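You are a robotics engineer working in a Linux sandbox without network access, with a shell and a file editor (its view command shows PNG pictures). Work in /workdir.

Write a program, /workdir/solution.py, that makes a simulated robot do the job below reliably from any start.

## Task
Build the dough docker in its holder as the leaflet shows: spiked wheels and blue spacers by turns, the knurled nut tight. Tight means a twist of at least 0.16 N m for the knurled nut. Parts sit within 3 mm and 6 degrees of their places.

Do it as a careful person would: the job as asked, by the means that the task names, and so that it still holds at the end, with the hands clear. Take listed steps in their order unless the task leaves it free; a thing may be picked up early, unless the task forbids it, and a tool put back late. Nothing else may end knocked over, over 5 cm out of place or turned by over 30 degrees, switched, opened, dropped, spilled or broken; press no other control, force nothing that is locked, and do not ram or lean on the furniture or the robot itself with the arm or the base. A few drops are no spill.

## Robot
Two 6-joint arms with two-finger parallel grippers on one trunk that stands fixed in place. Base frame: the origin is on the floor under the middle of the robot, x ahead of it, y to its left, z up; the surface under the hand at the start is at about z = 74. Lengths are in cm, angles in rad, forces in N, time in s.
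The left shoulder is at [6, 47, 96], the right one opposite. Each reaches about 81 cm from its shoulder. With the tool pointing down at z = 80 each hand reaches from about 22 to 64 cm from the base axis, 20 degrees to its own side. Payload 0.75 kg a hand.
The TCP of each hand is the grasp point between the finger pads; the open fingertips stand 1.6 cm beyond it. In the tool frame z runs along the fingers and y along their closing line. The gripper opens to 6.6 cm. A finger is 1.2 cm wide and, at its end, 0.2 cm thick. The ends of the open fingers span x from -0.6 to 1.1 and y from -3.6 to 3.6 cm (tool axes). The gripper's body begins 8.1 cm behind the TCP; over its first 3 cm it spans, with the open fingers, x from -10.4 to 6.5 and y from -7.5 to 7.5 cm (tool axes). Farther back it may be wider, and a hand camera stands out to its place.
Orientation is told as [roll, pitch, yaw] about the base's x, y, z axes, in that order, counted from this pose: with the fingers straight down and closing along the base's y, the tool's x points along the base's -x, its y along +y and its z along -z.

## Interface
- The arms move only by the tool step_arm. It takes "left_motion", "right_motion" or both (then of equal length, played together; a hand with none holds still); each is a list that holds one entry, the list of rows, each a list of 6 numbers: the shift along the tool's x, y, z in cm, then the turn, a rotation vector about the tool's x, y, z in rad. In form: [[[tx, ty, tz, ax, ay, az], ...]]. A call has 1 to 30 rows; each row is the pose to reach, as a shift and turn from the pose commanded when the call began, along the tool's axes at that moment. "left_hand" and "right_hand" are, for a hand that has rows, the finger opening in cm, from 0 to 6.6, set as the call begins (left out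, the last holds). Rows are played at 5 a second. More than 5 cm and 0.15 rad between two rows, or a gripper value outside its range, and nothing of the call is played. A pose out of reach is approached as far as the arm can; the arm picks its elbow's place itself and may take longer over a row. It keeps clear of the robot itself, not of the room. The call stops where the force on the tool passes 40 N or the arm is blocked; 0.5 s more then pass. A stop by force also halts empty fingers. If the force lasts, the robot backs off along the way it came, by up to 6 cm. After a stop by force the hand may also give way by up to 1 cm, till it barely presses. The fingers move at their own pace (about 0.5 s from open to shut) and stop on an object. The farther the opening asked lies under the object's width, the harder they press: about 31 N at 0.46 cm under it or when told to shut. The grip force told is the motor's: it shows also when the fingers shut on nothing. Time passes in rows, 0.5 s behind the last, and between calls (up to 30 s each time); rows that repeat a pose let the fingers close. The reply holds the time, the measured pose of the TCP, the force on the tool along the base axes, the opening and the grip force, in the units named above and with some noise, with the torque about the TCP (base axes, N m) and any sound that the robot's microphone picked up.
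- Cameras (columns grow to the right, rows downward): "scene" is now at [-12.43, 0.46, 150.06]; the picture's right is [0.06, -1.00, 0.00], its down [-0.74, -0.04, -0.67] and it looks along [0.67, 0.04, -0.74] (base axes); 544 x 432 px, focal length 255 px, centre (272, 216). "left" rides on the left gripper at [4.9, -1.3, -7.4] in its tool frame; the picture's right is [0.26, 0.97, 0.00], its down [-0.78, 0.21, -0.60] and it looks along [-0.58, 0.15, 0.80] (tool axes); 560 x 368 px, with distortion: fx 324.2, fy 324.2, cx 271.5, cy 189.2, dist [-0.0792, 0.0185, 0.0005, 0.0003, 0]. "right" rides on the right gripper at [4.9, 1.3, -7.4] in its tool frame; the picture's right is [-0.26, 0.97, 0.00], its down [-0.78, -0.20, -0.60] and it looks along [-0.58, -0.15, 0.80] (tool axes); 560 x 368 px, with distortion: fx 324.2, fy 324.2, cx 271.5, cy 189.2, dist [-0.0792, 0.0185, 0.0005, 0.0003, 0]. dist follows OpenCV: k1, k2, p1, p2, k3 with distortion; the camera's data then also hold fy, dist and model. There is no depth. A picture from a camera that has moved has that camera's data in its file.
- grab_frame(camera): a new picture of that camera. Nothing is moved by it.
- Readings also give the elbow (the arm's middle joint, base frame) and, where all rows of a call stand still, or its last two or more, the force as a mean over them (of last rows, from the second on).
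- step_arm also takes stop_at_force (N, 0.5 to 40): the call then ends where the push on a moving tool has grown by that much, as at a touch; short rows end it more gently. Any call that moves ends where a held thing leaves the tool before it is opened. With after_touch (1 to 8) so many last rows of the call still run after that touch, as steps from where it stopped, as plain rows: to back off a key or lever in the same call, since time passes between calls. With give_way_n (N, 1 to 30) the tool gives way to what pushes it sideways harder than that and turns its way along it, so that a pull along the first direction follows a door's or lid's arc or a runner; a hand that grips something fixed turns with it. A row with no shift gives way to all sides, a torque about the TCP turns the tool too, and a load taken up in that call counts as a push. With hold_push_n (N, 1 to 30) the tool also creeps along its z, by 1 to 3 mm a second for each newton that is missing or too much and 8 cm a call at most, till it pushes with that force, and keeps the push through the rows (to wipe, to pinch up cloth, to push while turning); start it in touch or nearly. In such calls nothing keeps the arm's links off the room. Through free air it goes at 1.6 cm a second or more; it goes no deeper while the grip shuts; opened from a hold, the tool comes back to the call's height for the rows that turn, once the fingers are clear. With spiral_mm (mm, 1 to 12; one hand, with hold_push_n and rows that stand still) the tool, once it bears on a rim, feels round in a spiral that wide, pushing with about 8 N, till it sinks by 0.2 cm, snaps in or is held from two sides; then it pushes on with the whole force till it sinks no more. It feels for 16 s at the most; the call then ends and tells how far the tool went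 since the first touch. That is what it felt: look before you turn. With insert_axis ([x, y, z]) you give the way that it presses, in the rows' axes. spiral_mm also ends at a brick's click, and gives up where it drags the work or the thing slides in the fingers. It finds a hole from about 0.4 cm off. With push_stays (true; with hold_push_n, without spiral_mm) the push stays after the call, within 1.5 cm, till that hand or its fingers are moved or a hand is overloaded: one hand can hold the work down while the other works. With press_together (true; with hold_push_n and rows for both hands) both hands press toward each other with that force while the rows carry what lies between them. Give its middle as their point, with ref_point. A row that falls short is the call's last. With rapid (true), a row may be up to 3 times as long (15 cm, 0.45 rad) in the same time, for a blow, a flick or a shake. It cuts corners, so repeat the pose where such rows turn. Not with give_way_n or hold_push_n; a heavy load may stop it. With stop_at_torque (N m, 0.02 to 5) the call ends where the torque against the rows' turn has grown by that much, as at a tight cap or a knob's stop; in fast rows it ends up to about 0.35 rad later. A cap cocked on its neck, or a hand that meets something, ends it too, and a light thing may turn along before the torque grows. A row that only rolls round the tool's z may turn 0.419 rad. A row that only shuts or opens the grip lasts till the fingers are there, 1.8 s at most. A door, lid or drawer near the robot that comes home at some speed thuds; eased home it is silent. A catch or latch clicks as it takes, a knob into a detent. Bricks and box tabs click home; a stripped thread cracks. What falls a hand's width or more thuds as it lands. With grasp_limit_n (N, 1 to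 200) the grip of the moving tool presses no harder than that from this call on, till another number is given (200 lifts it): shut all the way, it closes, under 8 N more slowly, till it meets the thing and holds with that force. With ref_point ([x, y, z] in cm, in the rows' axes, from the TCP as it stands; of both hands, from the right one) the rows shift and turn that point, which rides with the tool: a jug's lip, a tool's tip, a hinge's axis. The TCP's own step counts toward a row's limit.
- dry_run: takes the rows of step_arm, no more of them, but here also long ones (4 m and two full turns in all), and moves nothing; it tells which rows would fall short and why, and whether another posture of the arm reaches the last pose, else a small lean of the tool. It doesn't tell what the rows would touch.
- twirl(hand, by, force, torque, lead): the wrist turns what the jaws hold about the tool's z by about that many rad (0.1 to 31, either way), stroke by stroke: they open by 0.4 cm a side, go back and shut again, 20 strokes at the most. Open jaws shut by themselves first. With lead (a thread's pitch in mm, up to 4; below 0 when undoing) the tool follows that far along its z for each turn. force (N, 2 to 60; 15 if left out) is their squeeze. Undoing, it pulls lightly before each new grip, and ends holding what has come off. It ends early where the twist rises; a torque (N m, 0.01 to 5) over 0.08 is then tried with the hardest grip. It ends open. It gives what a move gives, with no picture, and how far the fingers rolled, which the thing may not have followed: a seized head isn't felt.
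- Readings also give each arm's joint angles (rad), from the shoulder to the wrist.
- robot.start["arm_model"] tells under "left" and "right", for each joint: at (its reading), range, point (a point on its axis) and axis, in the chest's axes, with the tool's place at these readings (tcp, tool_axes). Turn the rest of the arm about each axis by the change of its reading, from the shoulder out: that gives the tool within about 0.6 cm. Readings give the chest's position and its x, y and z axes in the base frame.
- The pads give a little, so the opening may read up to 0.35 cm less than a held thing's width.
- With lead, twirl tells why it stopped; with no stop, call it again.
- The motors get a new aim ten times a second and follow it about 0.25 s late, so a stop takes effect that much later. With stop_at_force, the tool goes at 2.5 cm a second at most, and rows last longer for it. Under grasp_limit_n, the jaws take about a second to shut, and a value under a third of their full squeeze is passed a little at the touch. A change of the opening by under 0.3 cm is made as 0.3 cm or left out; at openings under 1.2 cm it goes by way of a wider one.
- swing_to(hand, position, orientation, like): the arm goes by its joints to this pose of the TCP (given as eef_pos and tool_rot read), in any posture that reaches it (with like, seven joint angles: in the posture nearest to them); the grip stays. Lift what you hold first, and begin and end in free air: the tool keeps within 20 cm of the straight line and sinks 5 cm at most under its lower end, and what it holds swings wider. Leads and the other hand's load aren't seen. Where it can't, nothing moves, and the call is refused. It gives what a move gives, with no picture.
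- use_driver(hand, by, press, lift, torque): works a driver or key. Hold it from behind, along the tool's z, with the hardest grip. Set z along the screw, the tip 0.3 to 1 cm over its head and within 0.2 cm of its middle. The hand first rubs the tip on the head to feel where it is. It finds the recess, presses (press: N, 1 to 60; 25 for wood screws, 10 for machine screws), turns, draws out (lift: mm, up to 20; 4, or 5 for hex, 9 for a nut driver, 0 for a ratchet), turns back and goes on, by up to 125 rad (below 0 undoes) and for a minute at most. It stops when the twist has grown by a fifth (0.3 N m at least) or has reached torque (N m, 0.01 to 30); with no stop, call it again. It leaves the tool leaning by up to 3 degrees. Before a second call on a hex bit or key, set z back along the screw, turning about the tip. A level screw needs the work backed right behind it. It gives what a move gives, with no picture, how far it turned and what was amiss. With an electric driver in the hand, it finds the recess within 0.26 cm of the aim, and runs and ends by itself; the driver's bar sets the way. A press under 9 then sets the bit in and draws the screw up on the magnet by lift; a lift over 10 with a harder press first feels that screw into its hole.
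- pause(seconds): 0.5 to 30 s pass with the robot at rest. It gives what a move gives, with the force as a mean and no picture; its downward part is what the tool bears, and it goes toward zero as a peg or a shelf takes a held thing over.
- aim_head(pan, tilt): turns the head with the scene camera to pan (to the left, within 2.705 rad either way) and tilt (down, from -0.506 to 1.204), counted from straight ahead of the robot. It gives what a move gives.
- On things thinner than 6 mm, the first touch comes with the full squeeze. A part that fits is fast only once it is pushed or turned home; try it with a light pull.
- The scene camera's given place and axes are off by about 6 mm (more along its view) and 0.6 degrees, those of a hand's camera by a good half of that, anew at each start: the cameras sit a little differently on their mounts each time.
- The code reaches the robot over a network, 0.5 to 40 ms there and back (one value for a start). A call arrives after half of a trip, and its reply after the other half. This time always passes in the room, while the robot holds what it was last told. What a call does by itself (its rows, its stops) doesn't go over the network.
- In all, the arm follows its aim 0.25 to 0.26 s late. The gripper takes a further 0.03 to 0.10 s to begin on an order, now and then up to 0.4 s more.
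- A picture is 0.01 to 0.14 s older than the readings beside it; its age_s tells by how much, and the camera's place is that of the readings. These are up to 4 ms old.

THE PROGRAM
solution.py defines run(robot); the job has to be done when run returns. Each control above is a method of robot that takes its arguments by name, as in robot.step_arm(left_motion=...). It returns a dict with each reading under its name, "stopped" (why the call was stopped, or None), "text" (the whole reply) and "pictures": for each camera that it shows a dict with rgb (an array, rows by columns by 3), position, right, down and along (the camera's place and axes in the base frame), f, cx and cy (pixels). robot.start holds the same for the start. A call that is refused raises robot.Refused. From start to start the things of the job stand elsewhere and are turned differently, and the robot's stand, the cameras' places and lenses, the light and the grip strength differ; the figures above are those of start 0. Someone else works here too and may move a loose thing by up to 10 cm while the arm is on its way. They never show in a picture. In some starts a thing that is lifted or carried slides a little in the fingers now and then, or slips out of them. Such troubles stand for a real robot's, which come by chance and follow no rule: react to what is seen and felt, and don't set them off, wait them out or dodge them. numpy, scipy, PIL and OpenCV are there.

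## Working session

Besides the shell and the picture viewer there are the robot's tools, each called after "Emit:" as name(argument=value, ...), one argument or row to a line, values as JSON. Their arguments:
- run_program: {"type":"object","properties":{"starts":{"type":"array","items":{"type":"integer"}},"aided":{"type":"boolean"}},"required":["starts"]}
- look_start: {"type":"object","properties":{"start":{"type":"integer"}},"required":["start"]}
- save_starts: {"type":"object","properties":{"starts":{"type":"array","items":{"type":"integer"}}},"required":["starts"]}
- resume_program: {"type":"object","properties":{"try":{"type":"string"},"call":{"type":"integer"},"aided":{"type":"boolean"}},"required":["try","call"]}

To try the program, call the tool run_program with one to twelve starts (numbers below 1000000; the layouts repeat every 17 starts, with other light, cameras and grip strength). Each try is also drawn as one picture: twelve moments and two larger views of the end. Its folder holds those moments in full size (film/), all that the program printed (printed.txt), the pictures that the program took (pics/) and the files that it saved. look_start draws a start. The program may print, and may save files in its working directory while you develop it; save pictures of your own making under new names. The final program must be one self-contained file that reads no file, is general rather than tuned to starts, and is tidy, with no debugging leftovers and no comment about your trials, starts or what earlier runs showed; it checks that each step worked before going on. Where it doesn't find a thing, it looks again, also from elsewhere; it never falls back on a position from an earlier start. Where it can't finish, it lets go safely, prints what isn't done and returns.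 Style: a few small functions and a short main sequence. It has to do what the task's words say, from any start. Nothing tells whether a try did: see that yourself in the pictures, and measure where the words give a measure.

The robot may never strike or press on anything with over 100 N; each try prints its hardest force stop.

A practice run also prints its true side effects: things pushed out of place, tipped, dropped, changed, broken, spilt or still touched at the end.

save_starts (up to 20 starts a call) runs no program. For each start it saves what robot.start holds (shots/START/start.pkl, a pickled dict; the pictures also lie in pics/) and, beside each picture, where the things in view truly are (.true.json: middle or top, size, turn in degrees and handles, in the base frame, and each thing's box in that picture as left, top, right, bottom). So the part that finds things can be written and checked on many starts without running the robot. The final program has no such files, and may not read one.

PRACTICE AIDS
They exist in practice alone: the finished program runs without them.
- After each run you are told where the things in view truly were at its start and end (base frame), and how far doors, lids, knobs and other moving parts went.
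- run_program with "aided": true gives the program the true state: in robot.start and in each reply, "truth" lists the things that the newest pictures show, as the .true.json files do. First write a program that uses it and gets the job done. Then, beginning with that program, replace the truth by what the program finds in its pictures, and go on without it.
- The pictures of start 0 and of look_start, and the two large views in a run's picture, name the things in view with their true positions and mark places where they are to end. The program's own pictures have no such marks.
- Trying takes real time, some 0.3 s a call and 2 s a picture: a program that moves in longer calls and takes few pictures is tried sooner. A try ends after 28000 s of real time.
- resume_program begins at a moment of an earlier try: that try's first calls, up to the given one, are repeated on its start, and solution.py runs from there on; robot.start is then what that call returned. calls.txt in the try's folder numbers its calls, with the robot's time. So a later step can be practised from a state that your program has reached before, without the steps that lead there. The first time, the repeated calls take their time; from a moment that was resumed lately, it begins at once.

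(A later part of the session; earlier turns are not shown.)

```bash
cd /workdir; cat src/e_maps.py src/f_bench.py
```

```text
# ---------------------------------------------------------------- the table from above

CELL, CORNER = 0.25, np.array([12.0, -62.0])
GRID = np.moveaxis(np.mgrid[:300, :496], 0, 2) * CELL + CORNER
AREA = (GRID[..., 0] > 18) & (GRID[..., 0] < 72) & (abs(GRID[..., 1]) < 52)  # where things are sought
ROBOT_STAND = [Solid(block(xs, (y, y + 10), (TABLE + 3, 83.5))) for xs in ((5, 15), (15, 17.5)) for y in range(-70, 70, 10)]


def cell(point):
    return tuple(np.clip(np.round((np.asarray(point)[..., :2] - CORNER) / CELL).astype(int),
                         0, np.array(GRID.shape[:2]) - 1).T)


def disc(radius):
    size = 2 * int(radius / CELL) + 1
    return cv2.getStructuringElement(cv2.MORPH_ELLIPSE, (size, size))


class Overhead:
    """A view laid out just over the table, as shares of the colours that things have.

    Where the holder's plate is known to be, its dark top counts as bare table.
    """

    def __init__(self, view, plate=False):
        view.hide(ROBOT_STAND, np.eye(4))
        pixels = view.project(np.dstack([GRID, np.full(GRID.shape[:2], TABLE + 1)]))
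        self.seen = sample(1 - view.hidden, pixels) > 0
        light, green, blue = cv2.split(sample(view.colour, pixels))
        smooth = cv2.blur(green, (9, 9)) - 0.3 * cv2.blur(abs(blue), (9, 9))
        self.colours = np.zeros((5, *light.shape), np.float32)
        self.table = self.light = np.zeros_like(self.seen)
        self.printed = cv2.morphologyEx(light, cv2.MORPH_GRADIENT, disc(2.5)) > 0.06
        if self.seen.sum() < 100:
            return
        table = self.seen & (smooth >= np.percentile(smooth[self.seen], 75))
        other = np.clip((np.median(green[table]) - green - 0.025) / 0.05, 0, 1)
        blue = blue - np.median(blue[table])
        around = cv2.medianBlur(np.clip(light * 40, 0, 255).astype(np.uint8), 41) / 40
        self.colours[BLUE] = np.clip((blue - 0.15) / 0.2, 0, 1)
        self.colours[WOOD] = np.clip((-blue - 0.3) / 0.2, 0, 1)
        grey = other * (1 - self.colours[BLUE]) * (1 - self.colours[WOOD])
        self.colours[DARK] = other * np.clip((np.percentile(light[table], 90) + 0.1 - light) / 0.2, 0, 1)
        self.colours[CREAM] = cream = grey * np.clip((light - around) / 0.15, 0, 1)
        self.colours[STEEL] = np.where(plate, cream, grey * np.clip((light - around + 0.5) / 0.3, 0, 1))
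        self.table = self.seen & (np.where(plate, cream, other) < 0.5) & (self.colours[BLUE] < 0.5)
        self.light = self.seen & ~self.table & (light > np.median(light[table]) - 0.1)

    def matches(self, kind, least):
        """The places where the kind's patches show, and not around them: (score, pose), best first."""
        reach = int(max(norm(patch[:, :2], axis=1).max() for patch in sum(kind.patches.values(), [])) / CELL) + 8
        coarse = 2 if reach > 30 else 1
        shrink = lambda image: cv2.blur(np.float32(image), (coarse, coarse))[::coarse, ::coarse]
        images = {colour: shrink(self.colours[colour] * self.seen) for colour in kind.patches}
        scores = np.zeros((len(kind.turns), *shrink(self.seen).shape), np.float32)
        for score, yaw in zip(scores, kind.turns):
            for colour, patches in kind.patches.items():
                shape = np.zeros((2 * reach + 1,) * 2, np.uint8)
                for patch in patches:
                    corners = apply(turn(z=yaw), patch)[:, 1::-1] / CELL + reach
                    cv2.fillConvexPoly(shape, cv2.convexHull(np.int32(corners * 16)), 1, shift=4)
                around = cv2.dilate(shape, disc(1.3)) - cv2.dilate(shape, disc(0.3))
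                kernel = shrink(shape) / shrink(shape).sum() - shrink(around) / shrink(around).sum()
                score += cv2.filter2D(images[colour], -1, kernel, borderType=cv2.BORDER_CONSTANT) / len(images)
        best = scores.max(0)
        peaks = np.argwhere((best > least) & (best == cv2.dilate(best, disc(max(kind.radius, 1.5)))))
        found = [(best[i, j], on_table(*GRID[i * coarse, j * coarse], kind.turns[scores[:, i, j].argmax()]))
                 for i, j in peaks]
        return sorted(found, key=lambda match: -match[0])

    def share(self, pose, inner, outer):
        """How much of a band round a place is seen to be bare table."""
        distance = norm(GRID - pose[:2, 3], axis=2)
        return self.table[(distance >= inner) & (distance < outer)].mean()


# ---------------------------------------------------------------- the bench and what lies on it

# A way to do something: the poses that an arm goes through, and the width of what it grips.
Option = namedtuple("Option", "cost arm poses width", defaults=(None,))
YAWS = np.radians(range(0, 360, 15))
ROBOT_BASE = Obstacle(shift(-33, 0, 0), (50, 70), 0.6, 84.0)
ON_TABLE = np.array([1, 1, 0.05, 0.005, 0.005, 0.2])


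def footprint(thing):
    """What a thing that lies or stands on the table keeps a hand away from."""
    if thing.kind is HOLDER:
        return [Obstacle(thing.pose, (12.5, 5), 0, TABLE + 0.7),
                Obstacle(thing.pose @ SOCKET, (0, 0), RING_RADIUS, TABLE + RING_TOP),
                Obstacle(thing.pose @ shift(7.2), (1.25, 2.2), 0, TABLE + 10.9)]
    if thing.kind.radius:
        return [Obstacle(thing.pose, (0, 0), thing.kind.radius, thing.pose[2, 3] + thing.kind.height)]
    boxes = [(solid.corners.min(0), solid.corners.max(0)) for solid in thing.kind.solids]
    return [Obstacle(thing.pose @ shift(*(low + high) / 2), (high - low)[:2] / 2, 0, TABLE + high[2])
            for low, high in boxes]


def gap(obstacle, points):
    """How far points lie beside an obstacle."""
    flat = (points[..., :2] - obstacle.pose[:2, 3]) @ obstacle.pose[:2, :2]
    beyond = abs(flat) - obstacle.half
    return norm(np.maximum(beyond, 0), axis=-1) + np.minimum(beyond.max(-1), 0) - obstacle.radius


def apart(thing, other):
    return norm((thing.pose - other.pose)[:2, 3])


def overlaps(thing, others, margin):
    """Whether a thing's outline comes within a margin of any of the others."""
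    corners = apply(thing.pose, np.vstack([solid.corners for solid in thing.kind.solids]))
    return any(gap(obstacle, corners).min() < margin for other in others for obstacle in footprint(other))


def likeness(joints, postures, falloff):
    """A cost for being near any of some postures."""
    return sum(3 * np.exp(-falloff * norm(joints - posture)) for posture in postures)


def wide(width):
    """The opening with which to come at a thing."""
    return min(OPEN, width + 1.8)


class Bench:
    """Both arms, what is known of the table, and how to get about over it."""

    def __init__(self, robot):
        self.robot = robot
        self.state = np.zeros(30)  # the errors of both arms, the holder's x, y and yaw, and the head's errors in these
        self.doubt = np.diag(np.r_[([0.02] * 3 + [0.05] * 3 + [0.3] * 3 + [0.004] * 3) * 2, [1.2, 1.2, 0.015] * 2] ** 2)
        self.left, self.right = Arm(robot, "left", self.state[:12]), Arm(robot, "right", self.state[12:24])
        self.arms = [self.left, self.right]
        self.holder = None
        self.things = []
        self.built = []
        self.bare = np.zeros(GRID.shape[:2], bool)
        self.seen = np.zeros(GRID.shape[:2], bool)
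        self.room = 50 - GRID[..., 0]  # how far each place is from the leaflet
        self.shunned = []  # postures in which the present step went wrong
        self.asides = [0.0, 0.0]  # how far beside its place the axle's top has been seen
        self.chance = np.random.default_rng(0)

    @property
    def seat(self):
        return self.holder.pose @ SEAT

    @property
    def stack_top(self):
        """The height of the stack's top, from the axle's tip."""
        return COLLAR + sum(kind.height for kind in self.built)

    def free_arms(self, point):
        """The arms that hold nothing, the nearest to a point first."""
        return sorted((arm for arm in self.arms if not arm.held), key=lambda arm: norm(arm.shoulder - point))

    def loose(self):
        """How many things of each name should be lying on the table."""
        return (Counter(kind.name for kind in ORDER[len(self.built):])
                - Counter(arm.held.kind.name for arm in self.arms if arm.held))

    def missing(self):
        return self.loose() - Counter(thing.kind.name for thing in self.things)

    def lying(self, kind):
        return [thing for thing in self.things if thing.kind.name == kind.name]

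    def frame_is_out(self):
        """Whether the frame is known to lie on the table or to be in a hand."""
        return bool(self.lying(FRAME)) or any(arm.held and arm.held.kind is FRAME for arm in self.arms)

    def way_upright(self, top, within=0.3):
        """The shift across the holder from the axle's top to where that is mostly seen, with the frame upright.

        This sighting counts toward that place if it lies within some distance of it.
        """
        across = self.seat[:3, 1]
        aside = across @ (top - self.seat[:3, 3])
        if abs(aside - np.median(self.asides[-13:])) < within:
            self.asides.append(aside)
        return across * (np.median(self.asides[-13:]) - aside)

    def inside(self, points):
        """How far points lie within the table top, as far as it has been seen."""
        top = np.zeros(self.bare.shape, np.uint8)
        cv2.fillConvexPoly(top, cv2.convexHull(cv2.findNonZero(cv2.erode(np.uint8(self.bare), disc(1)))), 1)
        return cv2.distanceTransform(top, cv2.DIST_L2, 5)[cell(points)] * CELL

    def from_leaflet(self, points):
        """How far points lie in front of the leaflet, which leans back, or beside it."""
        return self.room[cell(points)] + 0.25 * (points[:, 2] - TABLE)

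    def other(self, arm):
        return self.right if arm is self.left else self.left

    def obstacles(self, but=()):
        """All that stands in a hand's way but the given things; the holder's fork and the handle in it always do."""
        obstacles = [ROBOT_BASE] + [part for thing in self.things if thing not in but for part in footprint(thing)]
        if self.holder:
            plate, socket, fork = footprint(self.holder)
            stack = [socket]
            if not self.frame_is_out():
                stack = [socket._replace(radius=WHEEL.radius, top=self.seat[2, 3] + self.stack_top + WHEEL.height),
                         socket._replace(radius=1.4, top=self.seat[2, 3])]
                obstacles.append(Obstacle(self.holder.pose @ shift(4), (7, 0), 1.3, TABLE + 11.4))
            obstacles += [fork] + [plate, *stack] * (self.holder not in but)
        return obstacles

    def clearance(self, balls, obstacles, others):
        """The least gap between some balls and the obstacles, the leaflet or the other arm's balls."""
        centres, radii = balls[:, :3], balls[:, 3]
        beside = np.array([gap(obstacle, centres) for obstacle in obstacles] + [self.from_leaflet(centres)])
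        above = centres[:, 2] - np.array([obstacle.top for obstacle in obstacles] + [TABLE + 27])[:, None]
        gaps = np.hypot(np.maximum(beside, 0), np.maximum(above, 0)) + np.minimum(np.maximum(beside, above), 0)
        between = norm(centres[:, None] - others[:, :3], axis=2) - others[:, 3]
        return (np.minimum(gaps.min(0), between.min(1)) - radii).min()

    def choose(self, options, but=()):
        """The cheapest option whose poses are all in reach and clear once an empty other hand is parked, or None."""
        obstacles, ranked = self.obstacles(but), []
        for option in options:
            arm = option.arm
            if all(arm.reaches(pose) for pose in option.poses):
                path = [arm.joints_for(pose) for pose in option.poses]
                strain = np.maximum(0, 3 - np.minimum(path - LOWEST, HIGHEST - np.array(path)) / SPARE).max(0).sum()
                effort = 0.3 * abs(path[0] - arm.joints).max() + 0.3 * strain + likeness(path[0], self.shunned, 2)
                ranked.append((option.cost + effort, option, path))
        best, least = None, np.inf
        for cost, option, path in sorted(ranked, key=lambda entry: entry[0]):
            if cost < least:
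                balls = np.vstack([option.arm.balls(joints, option.width and wide(option.width)) for joints in path])
                other = self.other(option.arm)
                others = other.balls(other.joints if other.held else other.joints_for(other.rest), bare=other.held in but)
                room = self.clearance(balls, obstacles, others)
                cost += 2 * max(0, 1.2 - room)
                if room > 0 and cost < least:
                    best, least = option._replace(cost=cost), cost
        return best

    def route(self, arm, goal):
        """Joint angles that lead to a pose without touching anything, by a detour if need be."""
        obstacles = self.obstacles() + [Obstacle(np.eye(4), (200, 200), 0, TABLE)]
        start, end, rest = arm.joints, arm.joints_for(goal), arm.joints_for(arm.rest)
        others = self.other(arm).balls(self.other(arm).joints)
        at_ends = min(self.clearance(arm.balls(joints), obstacles, others) for joints in (start, end))
        lifts = [np.array([0, -lift, 0, 0, 0, 0]) for lift in (0.12, 0.25, 0.4, 0.6)]
        back = arm.joints_for(arm.pose @ shift(z=-8))
        asides = self.chance.normal(0, 0.3, (40, 6))
        detours = ([[]] + [stops for lift in lifts for stops in ([(start + end) / 2 + lift], [start + lift, end + lift])]
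                   + [[back, end + lift] for lift in lifts] + [[start + lift, rest, end + lift] for lift in lifts]
                   + [[(start + end) / 2 + aside] for aside in asides])
        tried = []
        for stops in detours:
            path = arm.path(np.clip([start, *stops, end], LOWEST, HIGHEST))
            path = arm.path([start, *map(arm.steadied, path[1:-1]), path[-1]])
            checked = path[1:] + [(one + two) / 2 for one, two in zip(path, path[1:])]
            tried.append((self.clearance(np.vstack([arm.balls(joints) for joints in checked]), obstacles, others), path[1:]))
            if tried[-1][0] >= min(2.5, at_ends - 0.3):
                break
        room, path = max(tried, key=lambda entry: entry[0])
        if room < min(0.7, at_ends - 0.5):
            raise Unfinished(f"no free way for the {arm.side} arm")
        return path

    def travel(self, arm, goal, opening=None):
        """Takes a hand through free air to a pose, first parking the other if it is empty."""
        if goal is not arm.rest and not self.other(arm).held:
            self.park(self.other(arm))
        for _ in range(3):
            if arm.follow(self.route(arm, goal), opening):
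                return
        raise Unfinished(f"the {arm.side} arm was stopped on its way")

    def park(self, arm):
        if arm.miss(arm.rest) > 5:
            self.travel(arm, arm.rest)

    def look(self, arm):
        """A picture by a hand's camera, with the fingers marked as hiding what is behind them."""
        view = arm.look()
        view.hide(finger_solids(arm.opening), arm.pose)
        return view

    def work(self):
        """The solids of the holder and of what stands in it."""
        stack = [Solid(lathed((2.8, COLLAR), (2.8, 0)))] * (len(self.built) > 1)
        return HOLDER.solids + placed(SEAT, FRAME.solids + stack) * bool(self.built)

    def find_holder(self, view, spread):
        """The holder's pose by its plate; what stands on the plate tells which way round it is."""
        solids, fits = self.work(), []
        starts = [pose @ turn(z=yaw) @ shift(along) for _, pose in Overhead(view).matches(HOLDER, 0.3)[:2]
                  for yaw in (0, np.pi) for along in (0, -1.2, 1.2)]
        for start in starts + ([self.holder.pose] if self.holder else []):
            fit = view.fit(solids, start, spread, (14, 10, 7, 5, 3, 2))
            rest = view.fit([Solid(PLATE)] + solids[1:], fit.pose, [0.03] * 3 + [0.001] * 3, (2,))
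            fits.append((fit.support + rest.support, fit))
        return max(fits, key=lambda entry: entry[0])[1] if fits else best_of([])

    def is_credible(self, view, overhead, thing, score):
        """Whether a patch of colour can be taken for a missing thing, and not for print on the holder or leaflet."""
        kind, point = thing.kind, thing.pose[:3, 3]
        sight = np.linspace(point, view.pose[:3, 3], 30)
        if not (self.missing()[kind.name] and AREA[cell(point)] and self.from_leaflet(sight).min() > 1):
            return False
        bare = overhead.share(thing.pose, kind.radius + 0.8, kind.radius + 1.4)
        if kind.name in ("wheel", "nut") and gap(Obstacle(self.holder.pose @ shift(y=-3.6), (2.5, 0.5), 0.5, TABLE), point) < 0:
            return False
        return bare > 0.9 if kind is NUT else kind is SPACER or (score > 0.55 and (bare > 0.5 or kind is not WHEEL))

    def enter(self, view, overhead, thing, score, found):
        """Enters a thing whose outline is seen, or a missing one by its colour alone; tells whether it did."""
        kind, point = thing.kind, thing.pose[:3, 3]
        if gap(footprint(self.holder)[0], point) < 0:
            ray = view.pose[:3, 3] - point
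            thing.pose = shift(*ray * PLATE[:, 2].max() / ray[2]) @ thing.pose
        fit = view.fit(kind.solids, thing.pose, ON_TABLE, (5, 3, 2))
        same = [old for old in self.lying(kind) if old not in found and (not kind.radius or apart(old, thing) < 3)]
        if fit.support > kind.least + 0.05 * (not kind.radius):
            thing.pose = fit.pose
        elif same or not self.is_credible(view, overhead, thing, score):
            return False
        self.things = [old for old in self.things if old not in same] + [thing]
        return True

    def note(self, view):
        """Enters the loose things that a view shows, and drops those that have left their place."""
        view.hide(self.work()[1:], self.holder.pose)
        overhead, found = Overhead(view, gap(footprint(self.holder)[0], GRID) < 0.4), []
        self.things = [old for old in self.things if overhead.share(old.pose, 0, (old.kind.radius or 4) + 1) < 0.97]
        for group in [LYING_FRAMES] * ("frame" in self.loose()) + [[WHEEL], [SPACER], [NUT]]:
            matches = [(score, Thing(kind, pose)) for kind in group
                       for score, pose in overhead.matches(kind, 0.3)[:9 if kind.radius else 1]]
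            for score, thing in sorted(matches, key=lambda match: -match[0]):
                point = thing.pose[:3, 3]
                taken = any(not thing.kind.radius or gap(part, point) < 0.7 for other in found for part in footprint(other))
                if self.room[cell(point)] > 1 and not taken and self.enter(view, overhead, thing, score, found):
                    found.append(thing)
        self.things = [thing for thing in self.things
                       if thing in self.lying(thing.kind)[::-1][:self.loose()[thing.kind.name]]]
        self.bare[overhead.seen] = overhead.table[overhead.seen]
        self.seen |= cv2.erode(np.uint8(overhead.seen), disc(2)) > 0

    def viewpoints(self, arm, point, distance, slant=0.0):
        """Poses from which the camera sees a point in front of the fingers, best at some slant."""
        sight = arm.mount[:3, 3] + distance * np.array([-np.sin(0.43), 0, np.cos(0.43)])
        poses = [(abs(abs(lean - 0.43) - slant), tool(point, yaw, lean) @ shift(*-sight))
                 for yaw in YAWS for lean in (-0.45, -0.2, 0.1, 0.4, 0.7, 0.95)]
        return [Option(cost, arm, [pose]) for cost, pose in poses if (pose @ arm.mount)[0, 3] > 23]

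    def look_at(self, point, distance, slant=0.0):
        """Looks at a point with the free hand that is best placed for it, if any is."""
        option = self.choose([one for arm in self.free_arms(point) for one in self.viewpoints(arm, point, distance, slant)])
        if option:
            self.travel(option.arm, option.poses[0], OPEN)
        return option and self.look(option.arm)

    def learn(self, predict, seen, noise):
        """Kalman update of the state by a pose seen in a camera's axes; refuses a wild one."""
        state = self.state.copy()
        for _ in range(3):
            expected = predict(state)
            slopes = np.array([step_between(expected, predict(state + 1e-5 * unit)) for unit in np.eye(30)]).T / 1e-5
            miss = step_between(expected, seen) + slopes @ (state - self.state)
            weight = inverse(slopes @ self.doubt @ slopes.T + noise)
            gain = self.doubt @ slopes.T @ weight
            state = self.state + gain @ miss
        if miss @ weight @ miss > 40:
            return False
        self.state[:] = state
        self.doubt -= gain @ slopes @ self.doubt
        return True

    def errors_in(self, state, arm):
        return state[:12] if arm is self.left else state[12:24]

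    def learn_mount(self, arm):
        """Finds how the camera sits on its mount, from the outline of the fingers."""
        view = arm.look()
        fits = [view.fit(finger_solids(arm.opening), arm.pose @ shift(*offset), [0.4] * 3 + [0.008] * 3, (24, 16, 10, 6, 3, 2))
                for offset in block(*[(-0.3, 0, 0.3)] * 3)]
        fit = best_of(fits)
        return fit.support > 0.85 and self.learn(
            lambda state: inverse(arm.mount @ moved(self.errors_in(state, arm)[6:])), inverse(view.pose) @ fit.pose,
            fit.covariance + np.diag([0.01] * 3 + [0.004] * 3) ** 2)

    def learn_from_holder(self, arm, view):
        """Learns the arm's errors and the holder's place from a view of the holder."""
        def predict(state):
            return inverse(arm.camera(arm.joints, self.errors_in(state, arm))) @ on_table(*state[24:27])

        fit = self.find_holder(view, [1.5] * 3 + [0.06] * 3)
        fit = fit.support > 0.6 and view.fit(self.work(), fit.pose, [3] * 3 + [0.1] * 3, (4, 3, 2))
        if not fit or fit.support < 0.68 or np.trace(fit.covariance[:3, :3]) > 0.1:
            return False
        noise = fit.covariance + np.diag([0.12, 0.12, 0.25, 0.015, 0.015, 0.005]) ** 2
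        if not self.learn(predict, inverse(view.pose) @ fit.pose, noise):
            return False
        view.pose = arm.camera(arm.joints, arm.errors)
        self.holder = Thing(HOLDER, on_table(*self.state[24:27]))
        return True

    def learn_from_head(self, view, seen):
        """Takes the holder's place anew from where the head sees it, less the head's errors."""
        self.state[24:27] = np.r_[seen[:2, 3], heading(seen)] - self.state[27:]
        self.doubt[24:27] = -self.doubt[27:]
        self.doubt[:, 24:27] = -self.doubt[:, 27:]
        self.doubt[24:27, 24:27] += np.diag([0.2, 0.2, 0.01]) ** 2
        self.holder = Thing(HOLDER, on_table(*self.state[24:27]))
        view.pose = self.holder.pose @ inverse(on_table(*seen[:2, 3], heading(seen))) @ view.pose
```

```bash
cd /workdir; cat src/g_survey.py src/h_pick.py src/i_holder.py
```

```text
# ---------------------------------------------------------------- getting to know the bench

def learn_mounts(bench):
    """Looks at each hand's fingers against the table, from its rest or from further in."""
    for arm in bench.arms:
        for inward in (0, 8, 16):
            bench.travel(arm, shift(y=-inward * arm.sign) @ arm.rest, OPEN)
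            if bench.learn_mount(arm):
                break


def head_view(bench):
    for arm in bench.arms:
        bench.park(arm)
    picture = bench.robot.grab_frame(camera="scene")["pictures"]["scene"]
    return View(picture, camera_pose(picture))


def find_leaflet(bench, view):
    """Keeps the hands from the wide, light, printed patches in the far half of the table."""
    overhead = Overhead(view)
    light = np.uint8(overhead.light & (GRID[..., 0] > 45) & (abs(GRID[..., 1]) < 45))
    light = cv2.morphologyEx(light, cv2.MORPH_OPEN, disc(0.5))
    outlines = cv2.findContours(light, cv2.RETR_EXTERNAL, cv2.CHAIN_APPROX_SIMPLE)[0]
    free = np.ones_like(light)
    for outline in outlines:
        patch = cv2.fillPoly(np.zeros_like(light), [outline], 1) > 0
        if patch.sum() * CELL ** 2 > 85 and overhead.printed[patch].mean() > 0.75:
            cv2.fillConvexPoly(free, cv2.convexHull(outline), 0)
    outside, inside = (cv2.distanceTransform(side, cv2.DIST_L2, 5) * CELL for side in (free, 1 - free))
    bench.room = np.minimum(outside, 50) - inside


def locate_holder(bench):
    """Finds the holder with the head's camera, turning the head if need be; gives that view."""
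    for pan, tilt in ((0, 0.9), (0.15, 1.0), (-0.15, 0.8), (0, 0.7)):
        view = head_view(bench)
        fit = bench.find_holder(view, [2, 2, 0.3, 0.01, 0.01, 0.1])
        if fit.support > 0.5:
            bench.learn_from_head(view, fit.pose)
            return view
        bench.robot.aim_head(pan=pan, tilt=tilt)
    raise Unfinished("the holder is not to be seen")


def calibrate(bench, arm, count):
    """Learns an arm's errors and the holder's place from some views of the holder, in unlike postures."""
    used, failed = [], 0
    while len(used) - failed < count:
        option = bench.choose([one._replace(cost=one.cost + likeness(arm.joints_for(one.poses[0]), used, 1))
                               for one in bench.viewpoints(arm, bench.holder.pose[:3, 3], 33)])
        if option is None or failed == 5:
            raise Unfinished(f"the {arm.side} camera does not find the holder")
        bench.travel(arm, option.poses[0], OPEN)
        used.append(arm.joints)
        view = bench.look(arm)
        if bench.learn_from_holder(arm, view):
            bench.note(view)
        elif (failed := failed + 1) % 2 == 0:
            locate_holder(bench)


def search(bench):
    """Looks over the table, where it is least seen, till all the loose things are known; tells whether they are."""
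    area = AREA & (bench.room > 1)
    for distance in (30, 26):
        while bench.missing():
            unseen = cv2.blur(np.float32(area & ~bench.seen), (61, 61)) * (area & ~bench.seen)
            unseen /= 1 + (GRID[..., 1] / 30) ** 2
            if unseen.max() < 0.02:
                break
            spot = GRID.reshape(-1, 2)[unseen.argmax()]
            view = bench.look_at(np.r_[spot, TABLE], distance)
            if view:
                bench.note(view)
            bench.seen |= norm(GRID - spot, axis=2) < 6
        bench.seen[:] = False
    return not bench.missing()


def survey(bench):
    learn_mounts(bench)
    view = locate_holder(bench)
    find_leaflet(bench, view)
    bench.note(view)
    for arm in bench.arms:
        calibrate(bench, arm, 3)
    search(bench)


# ---------------------------------------------------------------- picking up and putting down

PAD_X, HOVER = 0.3, shift(z=-4.5)
LEANS = (0, 0.2, 0.45, 0.65, -0.3)
FAR_LEANS = (0, 0.3, -0.3, 0.6, -0.6, -0.75, -0.9)


def table_grip(point, yaw, lean, pad_x=PAD_X):
    """The tool pose whose pads lie over a point of the table, with the fingertips just clear of it."""
    height = 0.12 + 0.5 * abs(np.sin(lean)) + 0.55 * np.cos(lean)
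    return tool(point + (0, 0, height), yaw, lean) @ shift(-pad_x, 0, -1.1)


def righting(kind, held):
    """The lean that has a part in the hand most nearly upright, and by how much that falls short."""
    x, _, z = held[:3, 2] * (1 if kind.name == "nut" else -np.sign(held[2, 2]))
    lean = np.clip(np.arctan2(x, -z), min(FAR_LEANS), max(LEANS))
    return lean, np.arccos(min(1, x * np.sin(lean) - z * np.cos(lean)))


def part_grips(thing, ways):
    """The grips on a round part for some (cost, arm, lean), best those that can set it upright.

    On a wheel each finger lies between two spikes.
    """
    yaws = heading(thing.pose) + (YAWS[1::2] if thing.kind is WHEEL else YAWS)
    grips = [(cost, arm, table_grip(thing.pose[:3, 3], yaw, lean)) for cost, arm, lean in ways for yaw in yaws]
    return [Option(cost + 20 * righting(thing.kind, inverse(grip) @ thing.pose @ thing.kind.lying)[1], arm,
                   [grip @ HOVER, grip], 2 * thing.kind.radius) for cost, arm, grip in grips]


def withdraw(arm, width):
    """Lets go and backs out along the fingers."""
    arm.let_go(wide(width))
    arm.slide(arm.pose @ HOVER)


def shut_on(arm, width, **options):
    """Squeezes a thing of some width; unless the fingers meet it, the hand backs out again."""
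    arm.grip(width - 0.75, **options)
    if arm.squeeze < 7 or arm.opening > width + 0.2:
        withdraw(arm, width)
        raise Unfinished("the fingers did not get hold")


def take(arm, grip, width, feel=1.2):
    for short in (2.8, 1.6):
        arm.slide(grip @ shift(z=-short), wide(width))
    arm.land(grip, feel)
    shut_on(arm, width)


def refit(view, thing):
    """Fits a thing as it was known to lie, else in every other way and leaning; tells whether that succeeded."""
    kinds = RESTS[thing.kind.name]
    alike = [(kind, thing.pose, 0.005) for kind in kinds if kind.height == thing.kind.height]
    others = [(kind, thing.pose @ turn(z=yaw), 0.1) for kind in kinds if kind.radius for yaw in kind.turns]
    for guesses in (alike, others):
        fits = [(view.seek(kind.solids, pose, [0.6, 0.6, 0.2, tilt, tilt, 0.1], 1.0, (8, 5, 3, 2)), kind)
                for kind, pose, tilt in guesses]
        if good := [(fit.support / kind.least, kind, fit.pose) for fit, kind in fits if fit.support > kind.least]:
            _, thing.kind, thing.pose = max(good, key=lambda entry: entry[0])
            return True
    return False


def measure(bench, arm, thing):
    """Looks at a thing from close by and gives it as it lies now."""
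    view = bench.look(arm)
    bench.note(view)
    found = min(bench.lying(thing.kind), key=lambda other: apart(other, thing), default=None)
    if found and apart(found, thing) < 3:
        if refit(view, found):
            return found
        bench.things.remove(found)
    raise Unfinished(f"the {thing.kind.name} is not where it was")


def approach(bench, things, grips):
    """Brings a hand to the first pose of the best of all grips(thing), and looks at that thing from there.

    Gives the thing and the option for it as it lies now, or twice None if no option can be taken.
    """
    for _ in range(4):
        options = [(thing, option) for thing in things if (option := bench.choose(grips(thing), but=[thing]))]
        if not options:
            return None, None
        thing, option = min(options, key=lambda entry: entry[1].cost)
        arm, kind = option.arm, thing.kind
        bench.travel(arm, option.poses[0], OPEN if option.width else 0)
        things = [thing := measure(bench, arm, thing)]
        option = bench.choose([one for one in grips(thing) if one.arm is arm and arm.miss(one.poses[0]) < 2.5], things)
        if option and thing.kind is kind:
            return thing, option
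    raise Unfinished(f"found no good grip on the {kind.name}")


def pick(bench, things, grips):
    """Takes up one of some things by the best of all grips(thing); gives the arm that holds it, or None."""
    thing, option = approach(bench, things, grips)
    if option is None:
        return None
    arm, (_, grip) = option.arm, option.poses
    take(arm, grip, option.width)
    bench.things.remove(thing)
    pose = inverse(arm.pose) @ lifted(thing.pose, arm.pose[2, 3] - grip[2, 3])
    arm.held = Thing(UPRIGHT[thing.kind.name], pose @ thing.kind.lying)
    arm.slide(lifted(arm.pose, 5))
    return arm


def put_down(bench, arm, toward, avoid=()):
    """Lays what a hand holds on a free spot of the table, well in reach of the arm toward."""
    kind, held = arm.held.kind, arm.held.pose
    spots = GRID[::12, ::12].reshape(-1, 2)
    obstacles = bench.obstacles() + [footprint(thing)[0] for thing in avoid]
    room = np.min([gap(obstacle, spots) for obstacle in obstacles] + [bench.room[cell(spots)] - 4], axis=0)
    free = np.minimum(room, bench.inside(spots)) > (kind.radius or 8) + 3
    costs = 0.3 * np.maximum(norm(spots - toward.shoulder[:2], axis=1) - 52, 0) + 0.05 * norm(spots - arm.pose[:2, 3], axis=1)
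    costs += 0.5 * np.maximum(29 - spots[:, 0], 0)
    rests = ([table_grip(np.zeros(3), 0, righting(kind, held)[0])] if kind.radius else
             [lying @ inverse(held) for lying in [frame.lying for frame in LYING_FRAMES] + [shift(-8, 0, -FOOT)]])
    poses = [(cost, on_table(*spot, yaw) @ rest)
             for cost, spot in zip(costs[free], spots[free]) for yaw in YAWS[::2] for rest in rests]
    option = bench.choose([Option(cost, arm, [lifted(pose, 5), lifted(pose, 2)]) for cost, pose in poses if pose[2, 2] < -0.6])
    if option is None:
        raise Unfinished(f"no free spot for the {kind.name}")
    bench.travel(arm, option.poses[0])
    arm.land(lifted(option.poses[0], -4.9))
    place = arm.pose @ held
    withdraw(arm, arm.opening)
    if kind is FRAME:
        kind = max(LYING_FRAMES, key=lambda frame: (place @ inverse(frame.lying))[2, 2])
    elif kind is NUT and abs(place[2, 2]) < 0.4:
        kind = NUT_ON_RIM
    place = place @ inverse(kind.lying)
    bench.things.append(Thing(kind, on_table(*place[:2, 3], heading(place))))


def drags(bench, thing):
    """Ways to set shut fingers on a round part and draw it along, best to where it has most room."""
    point, options = thing.pose[:3, 3], []
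    obstacles = [obstacle for obstacle in bench.obstacles([thing]) if obstacle.top > point[2] + 0.3]
    for way in ring(6, 0, 12):
        track = np.linspace(point, point + way, 5)
        room = np.min([gap(obstacle, track) for obstacle in obstacles] + [bench.room[cell(track)], bench.inside(track)], axis=0)
        if room.min() > min(room[0], thing.kind.radius) - 0.2:
            options += [Option(abs(lean) - min(room[-1], 10), arm, [grip @ HOVER, grip, shift(*way) @ grip], 0)
                        for lean in FAR_LEANS for yaw in YAWS for arm in bench.free_arms(point)
                        for grip in [table_grip(point + (0, 0, thing.kind.height), yaw, lean)]]
    return options


def drag_out(bench, things):
    """Draws one of some round parts out of a spot where no hand can grip it."""
    thing, option = approach(bench, things, lambda thing: drags(bench, thing))
    if option is None:
        raise Unfinished("no part is to be had that is needed now")
    arm, (_, start, end) = option.arm, option.poses
    arm.slide(start @ shift(z=-1.6))
    arm.land(start, 0.6)
    arm.sink(lifted(end, arm.pose[2, 3] - end[2, 3] - 0.35))
    arm.slide(end @ HOVER)
    view = bench.look_at(thing.pose[:3, 3], 26)
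    bench.things.remove(thing)
    if view:
        bench.note(view)
    search(bench)


def move_part(bench, things, toward=None, avoid=()):
    """Brings one of some round parts to a better spot, with whichever hand can."""
    ways = [(abs(abs(lean) - 0.25), arm, lean) for arm in bench.arms if not arm.held for lean in FAR_LEANS]
    if arm := pick(bench, things, lambda thing: part_grips(thing, ways)):
        put_down(bench, arm, toward or arm, avoid)
    else:
        drag_out(bench, things)


# ---------------------------------------------------------------- bringing the holder in reach

# The tool's poses, in the frame's axes, for holding the axle's top with the closing line along the handle.
# They lean such that the hand's camera sees the frame's foot.
TOP_GRIPS = [tool((0, 0, -2.3), yaw, 0.2) @ shift(-PAD_X, 0, -0.3) for yaw in (np.pi / 2, -np.pi / 2)]


def straight_down(arm, point, roll=0.0):
    """The tool pose that points down at a point with the last joint at roll."""
    way = point - arm.shoulder
    pose = tool(point, np.arctan2(way[1], way[0]) + np.pi)
    return pose @ turn(z=roll - arm.joints_for(pose)[5])


def top_grips(bench, arm, seat, spare=1.0):
    """The grips by which an arm can set the frame on a seat, with the back of the hand clear of the leaflet."""
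    return [grip for grip in TOP_GRIPS if bench.room[cell(apply(seat @ grip, HAND_BALLS[6, :3]))] > -2
            and arm.reaches(seat @ grip, spare) and arm.reaches(lifted(seat @ grip, 5), spare)]


def suits(bench, taker, holder, spare):
    """Whether, with the holder there, one arm can set the frame in and either arm can turn the nut."""
    seat = holder @ SEAT
    return top_grips(bench, taker, seat, spare) and any(
        arm.reaches(straight_down(arm, seat[:3, 3] + (0, 0, 1.8)), spare) for arm in bench.arms)


def trail(holder, way, length):
    """The holder on its way when it is pulled by its ring: it swings round as a trailer of some length does."""
    count, poses = int(norm(way) / 2) + 1, [holder @ SOCKET]
    for _ in range(count):
        front = poses[-1][:3, 3] + way / count
        tail = apply(poses[-1], (length, 0, 0)) - front
        poses.append(upright(front, np.arctan2(tail[1], tail[0])))
    return [Thing(HOLDER, pose @ inverse(SOCKET)) for pose in poses[1:]]


def plan_pull(bench, taker):
    """The least troublesome pull that makes the holder suit: its way, its sweep, and the things in that."""
    plans, socket = [], (bench.holder.pose @ SOCKET)[:3, 3]
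    for way in block(range(-30, 11, 2), range(-24, 25, 2), [0]):
        trails = [trail(bench.holder.pose, way, length) for length in (16, 40)]
        if all(suits(bench, taker, holders[-1].pose, 1.8) for holders in trails):
            sweep = sum(trails, [])
            corners = np.vstack([apply(holder.pose, PLATE) for holder in sweep])
            margin = min(bench.room[cell(corners)].min(), bench.inside(corners).min(), gap(ROBOT_BASE, corners).min() - 2.4)
            blockers = [thing for thing in bench.things if overlaps(thing, sweep, 0.7)]
            shoulders = np.array([arm.shoulder[:2] for arm in bench.arms if norm(socket + way - arm.shoulder) < 69])
            relays = sum(norm(shoulders - thing.pose[:2, 3], axis=1).min() > 66 for thing in bench.things if thing.kind.radius)
            cost = norm(way) + 5 * relays + sum(6 if thing.kind.radius else 40 for thing in blockers) + 20 * max(0, 2 - margin)
            plans.append((cost, way, sweep, blockers))
    if not plans:
        raise Unfinished("the holder cannot be brought in reach")
    return min(plans, key=lambda plan: plan[0])[1:]


def holder_grips(bench, way):
    """Ways to pull the holder by its ring, best along the closing line, or else lengthwise by its fork."""
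    holder = bench.holder.pose
    socket, fork = apply(holder @ SOCKET, (0, 0, 1.3)), apply(holder, (7.2, 0, 5))
    grips = [(2 * abs(np.cos(yaw - np.arctan2(way[1], way[0]))), socket, yaw, 2 * RING_RADIUS, way) for yaw in YAWS]
    grips += [(20 + width, fork, heading(holder) + k * np.pi / 2, width, 6 * holder[:3, 0])
              for k, width in enumerate((4.4, 2.45) * 2)]
    return [Option(cost + abs(lean), arm, [grip @ shift(z=-9), grip, shift(*way) @ grip], width)
            for cost, point, yaw, width, way in grips for lean in FAR_LEANS
            for grip in [table_grip(point, yaw, lean)] for arm in bench.free_arms(point)]


def pull(bench, way):
    """Pulls the holder some way, taking some weight off it, and finds it again."""
    option = bench.choose(holder_grips(bench, way), but=[bench.holder])
    if option is None:
        raise Unfinished("no way to grip the holder")
    arm, (hover, grip, end) = option.arm, option.poses
    way, point = (end - grip)[:3, 3], grip[:3, 3]
    bench.travel(arm, hover, OPEN)
    fit = bench.look(arm).seek(HOLDER.solids, bench.holder.pose, [0.6, 0.6, 0.4, 0.01, 0.01, 0.03], 1.0)
    if fit.support < 0.55:
        raise Unfinished("the holder is not where it was")
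    grip = shift(*apply(fit.pose @ inverse(bench.holder.pose), point) - point) @ grip
    take(arm, grip, option.width)
    start, gone, lead = lifted(arm.pose, 2), 0 * way, 2 * way / norm(way)
    for _ in range(3):
        poses = line(shift(*gone) @ start, shift(*way + lead) @ start, 0.7)
        free = arm.follow([arm.joints_for(pose) for pose in poses], free=False)
        gone = (arm.pose - start)[:3, 3] * (1, 1, 0)
        if not free or norm(way - gone) < 1:
            break
        lead += (way - gone) / max(1, norm(way - gone) / 2)
    if arm.squeeze > 5:
        arm.slide(shift(*gone) @ lifted(start, -2), free=False)
    withdraw(arm, option.width)
    bench.holder = trail(bench.holder.pose, gone, 20)[-1]
    locate_holder(bench)
    calibrate(bench, arm, 1)


def bring_holder(bench, taker):
    """Pulls the holder to where the arms can do their work, first clearing its way."""
    for _ in range(12):
        if suits(bench, taker, bench.holder.pose, 1.25):
            return
        way, sweep, blockers = plan_pull(bench, taker)
        if any(thing.kind.radius for thing in blockers):
            move_part(bench, [thing for thing in blockers if thing.kind.radius], avoid=sweep)
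        else:
            pull(bench, way / np.ceil(norm(way) / 10))
    raise Unfinished("the holder did not come in reach")
```

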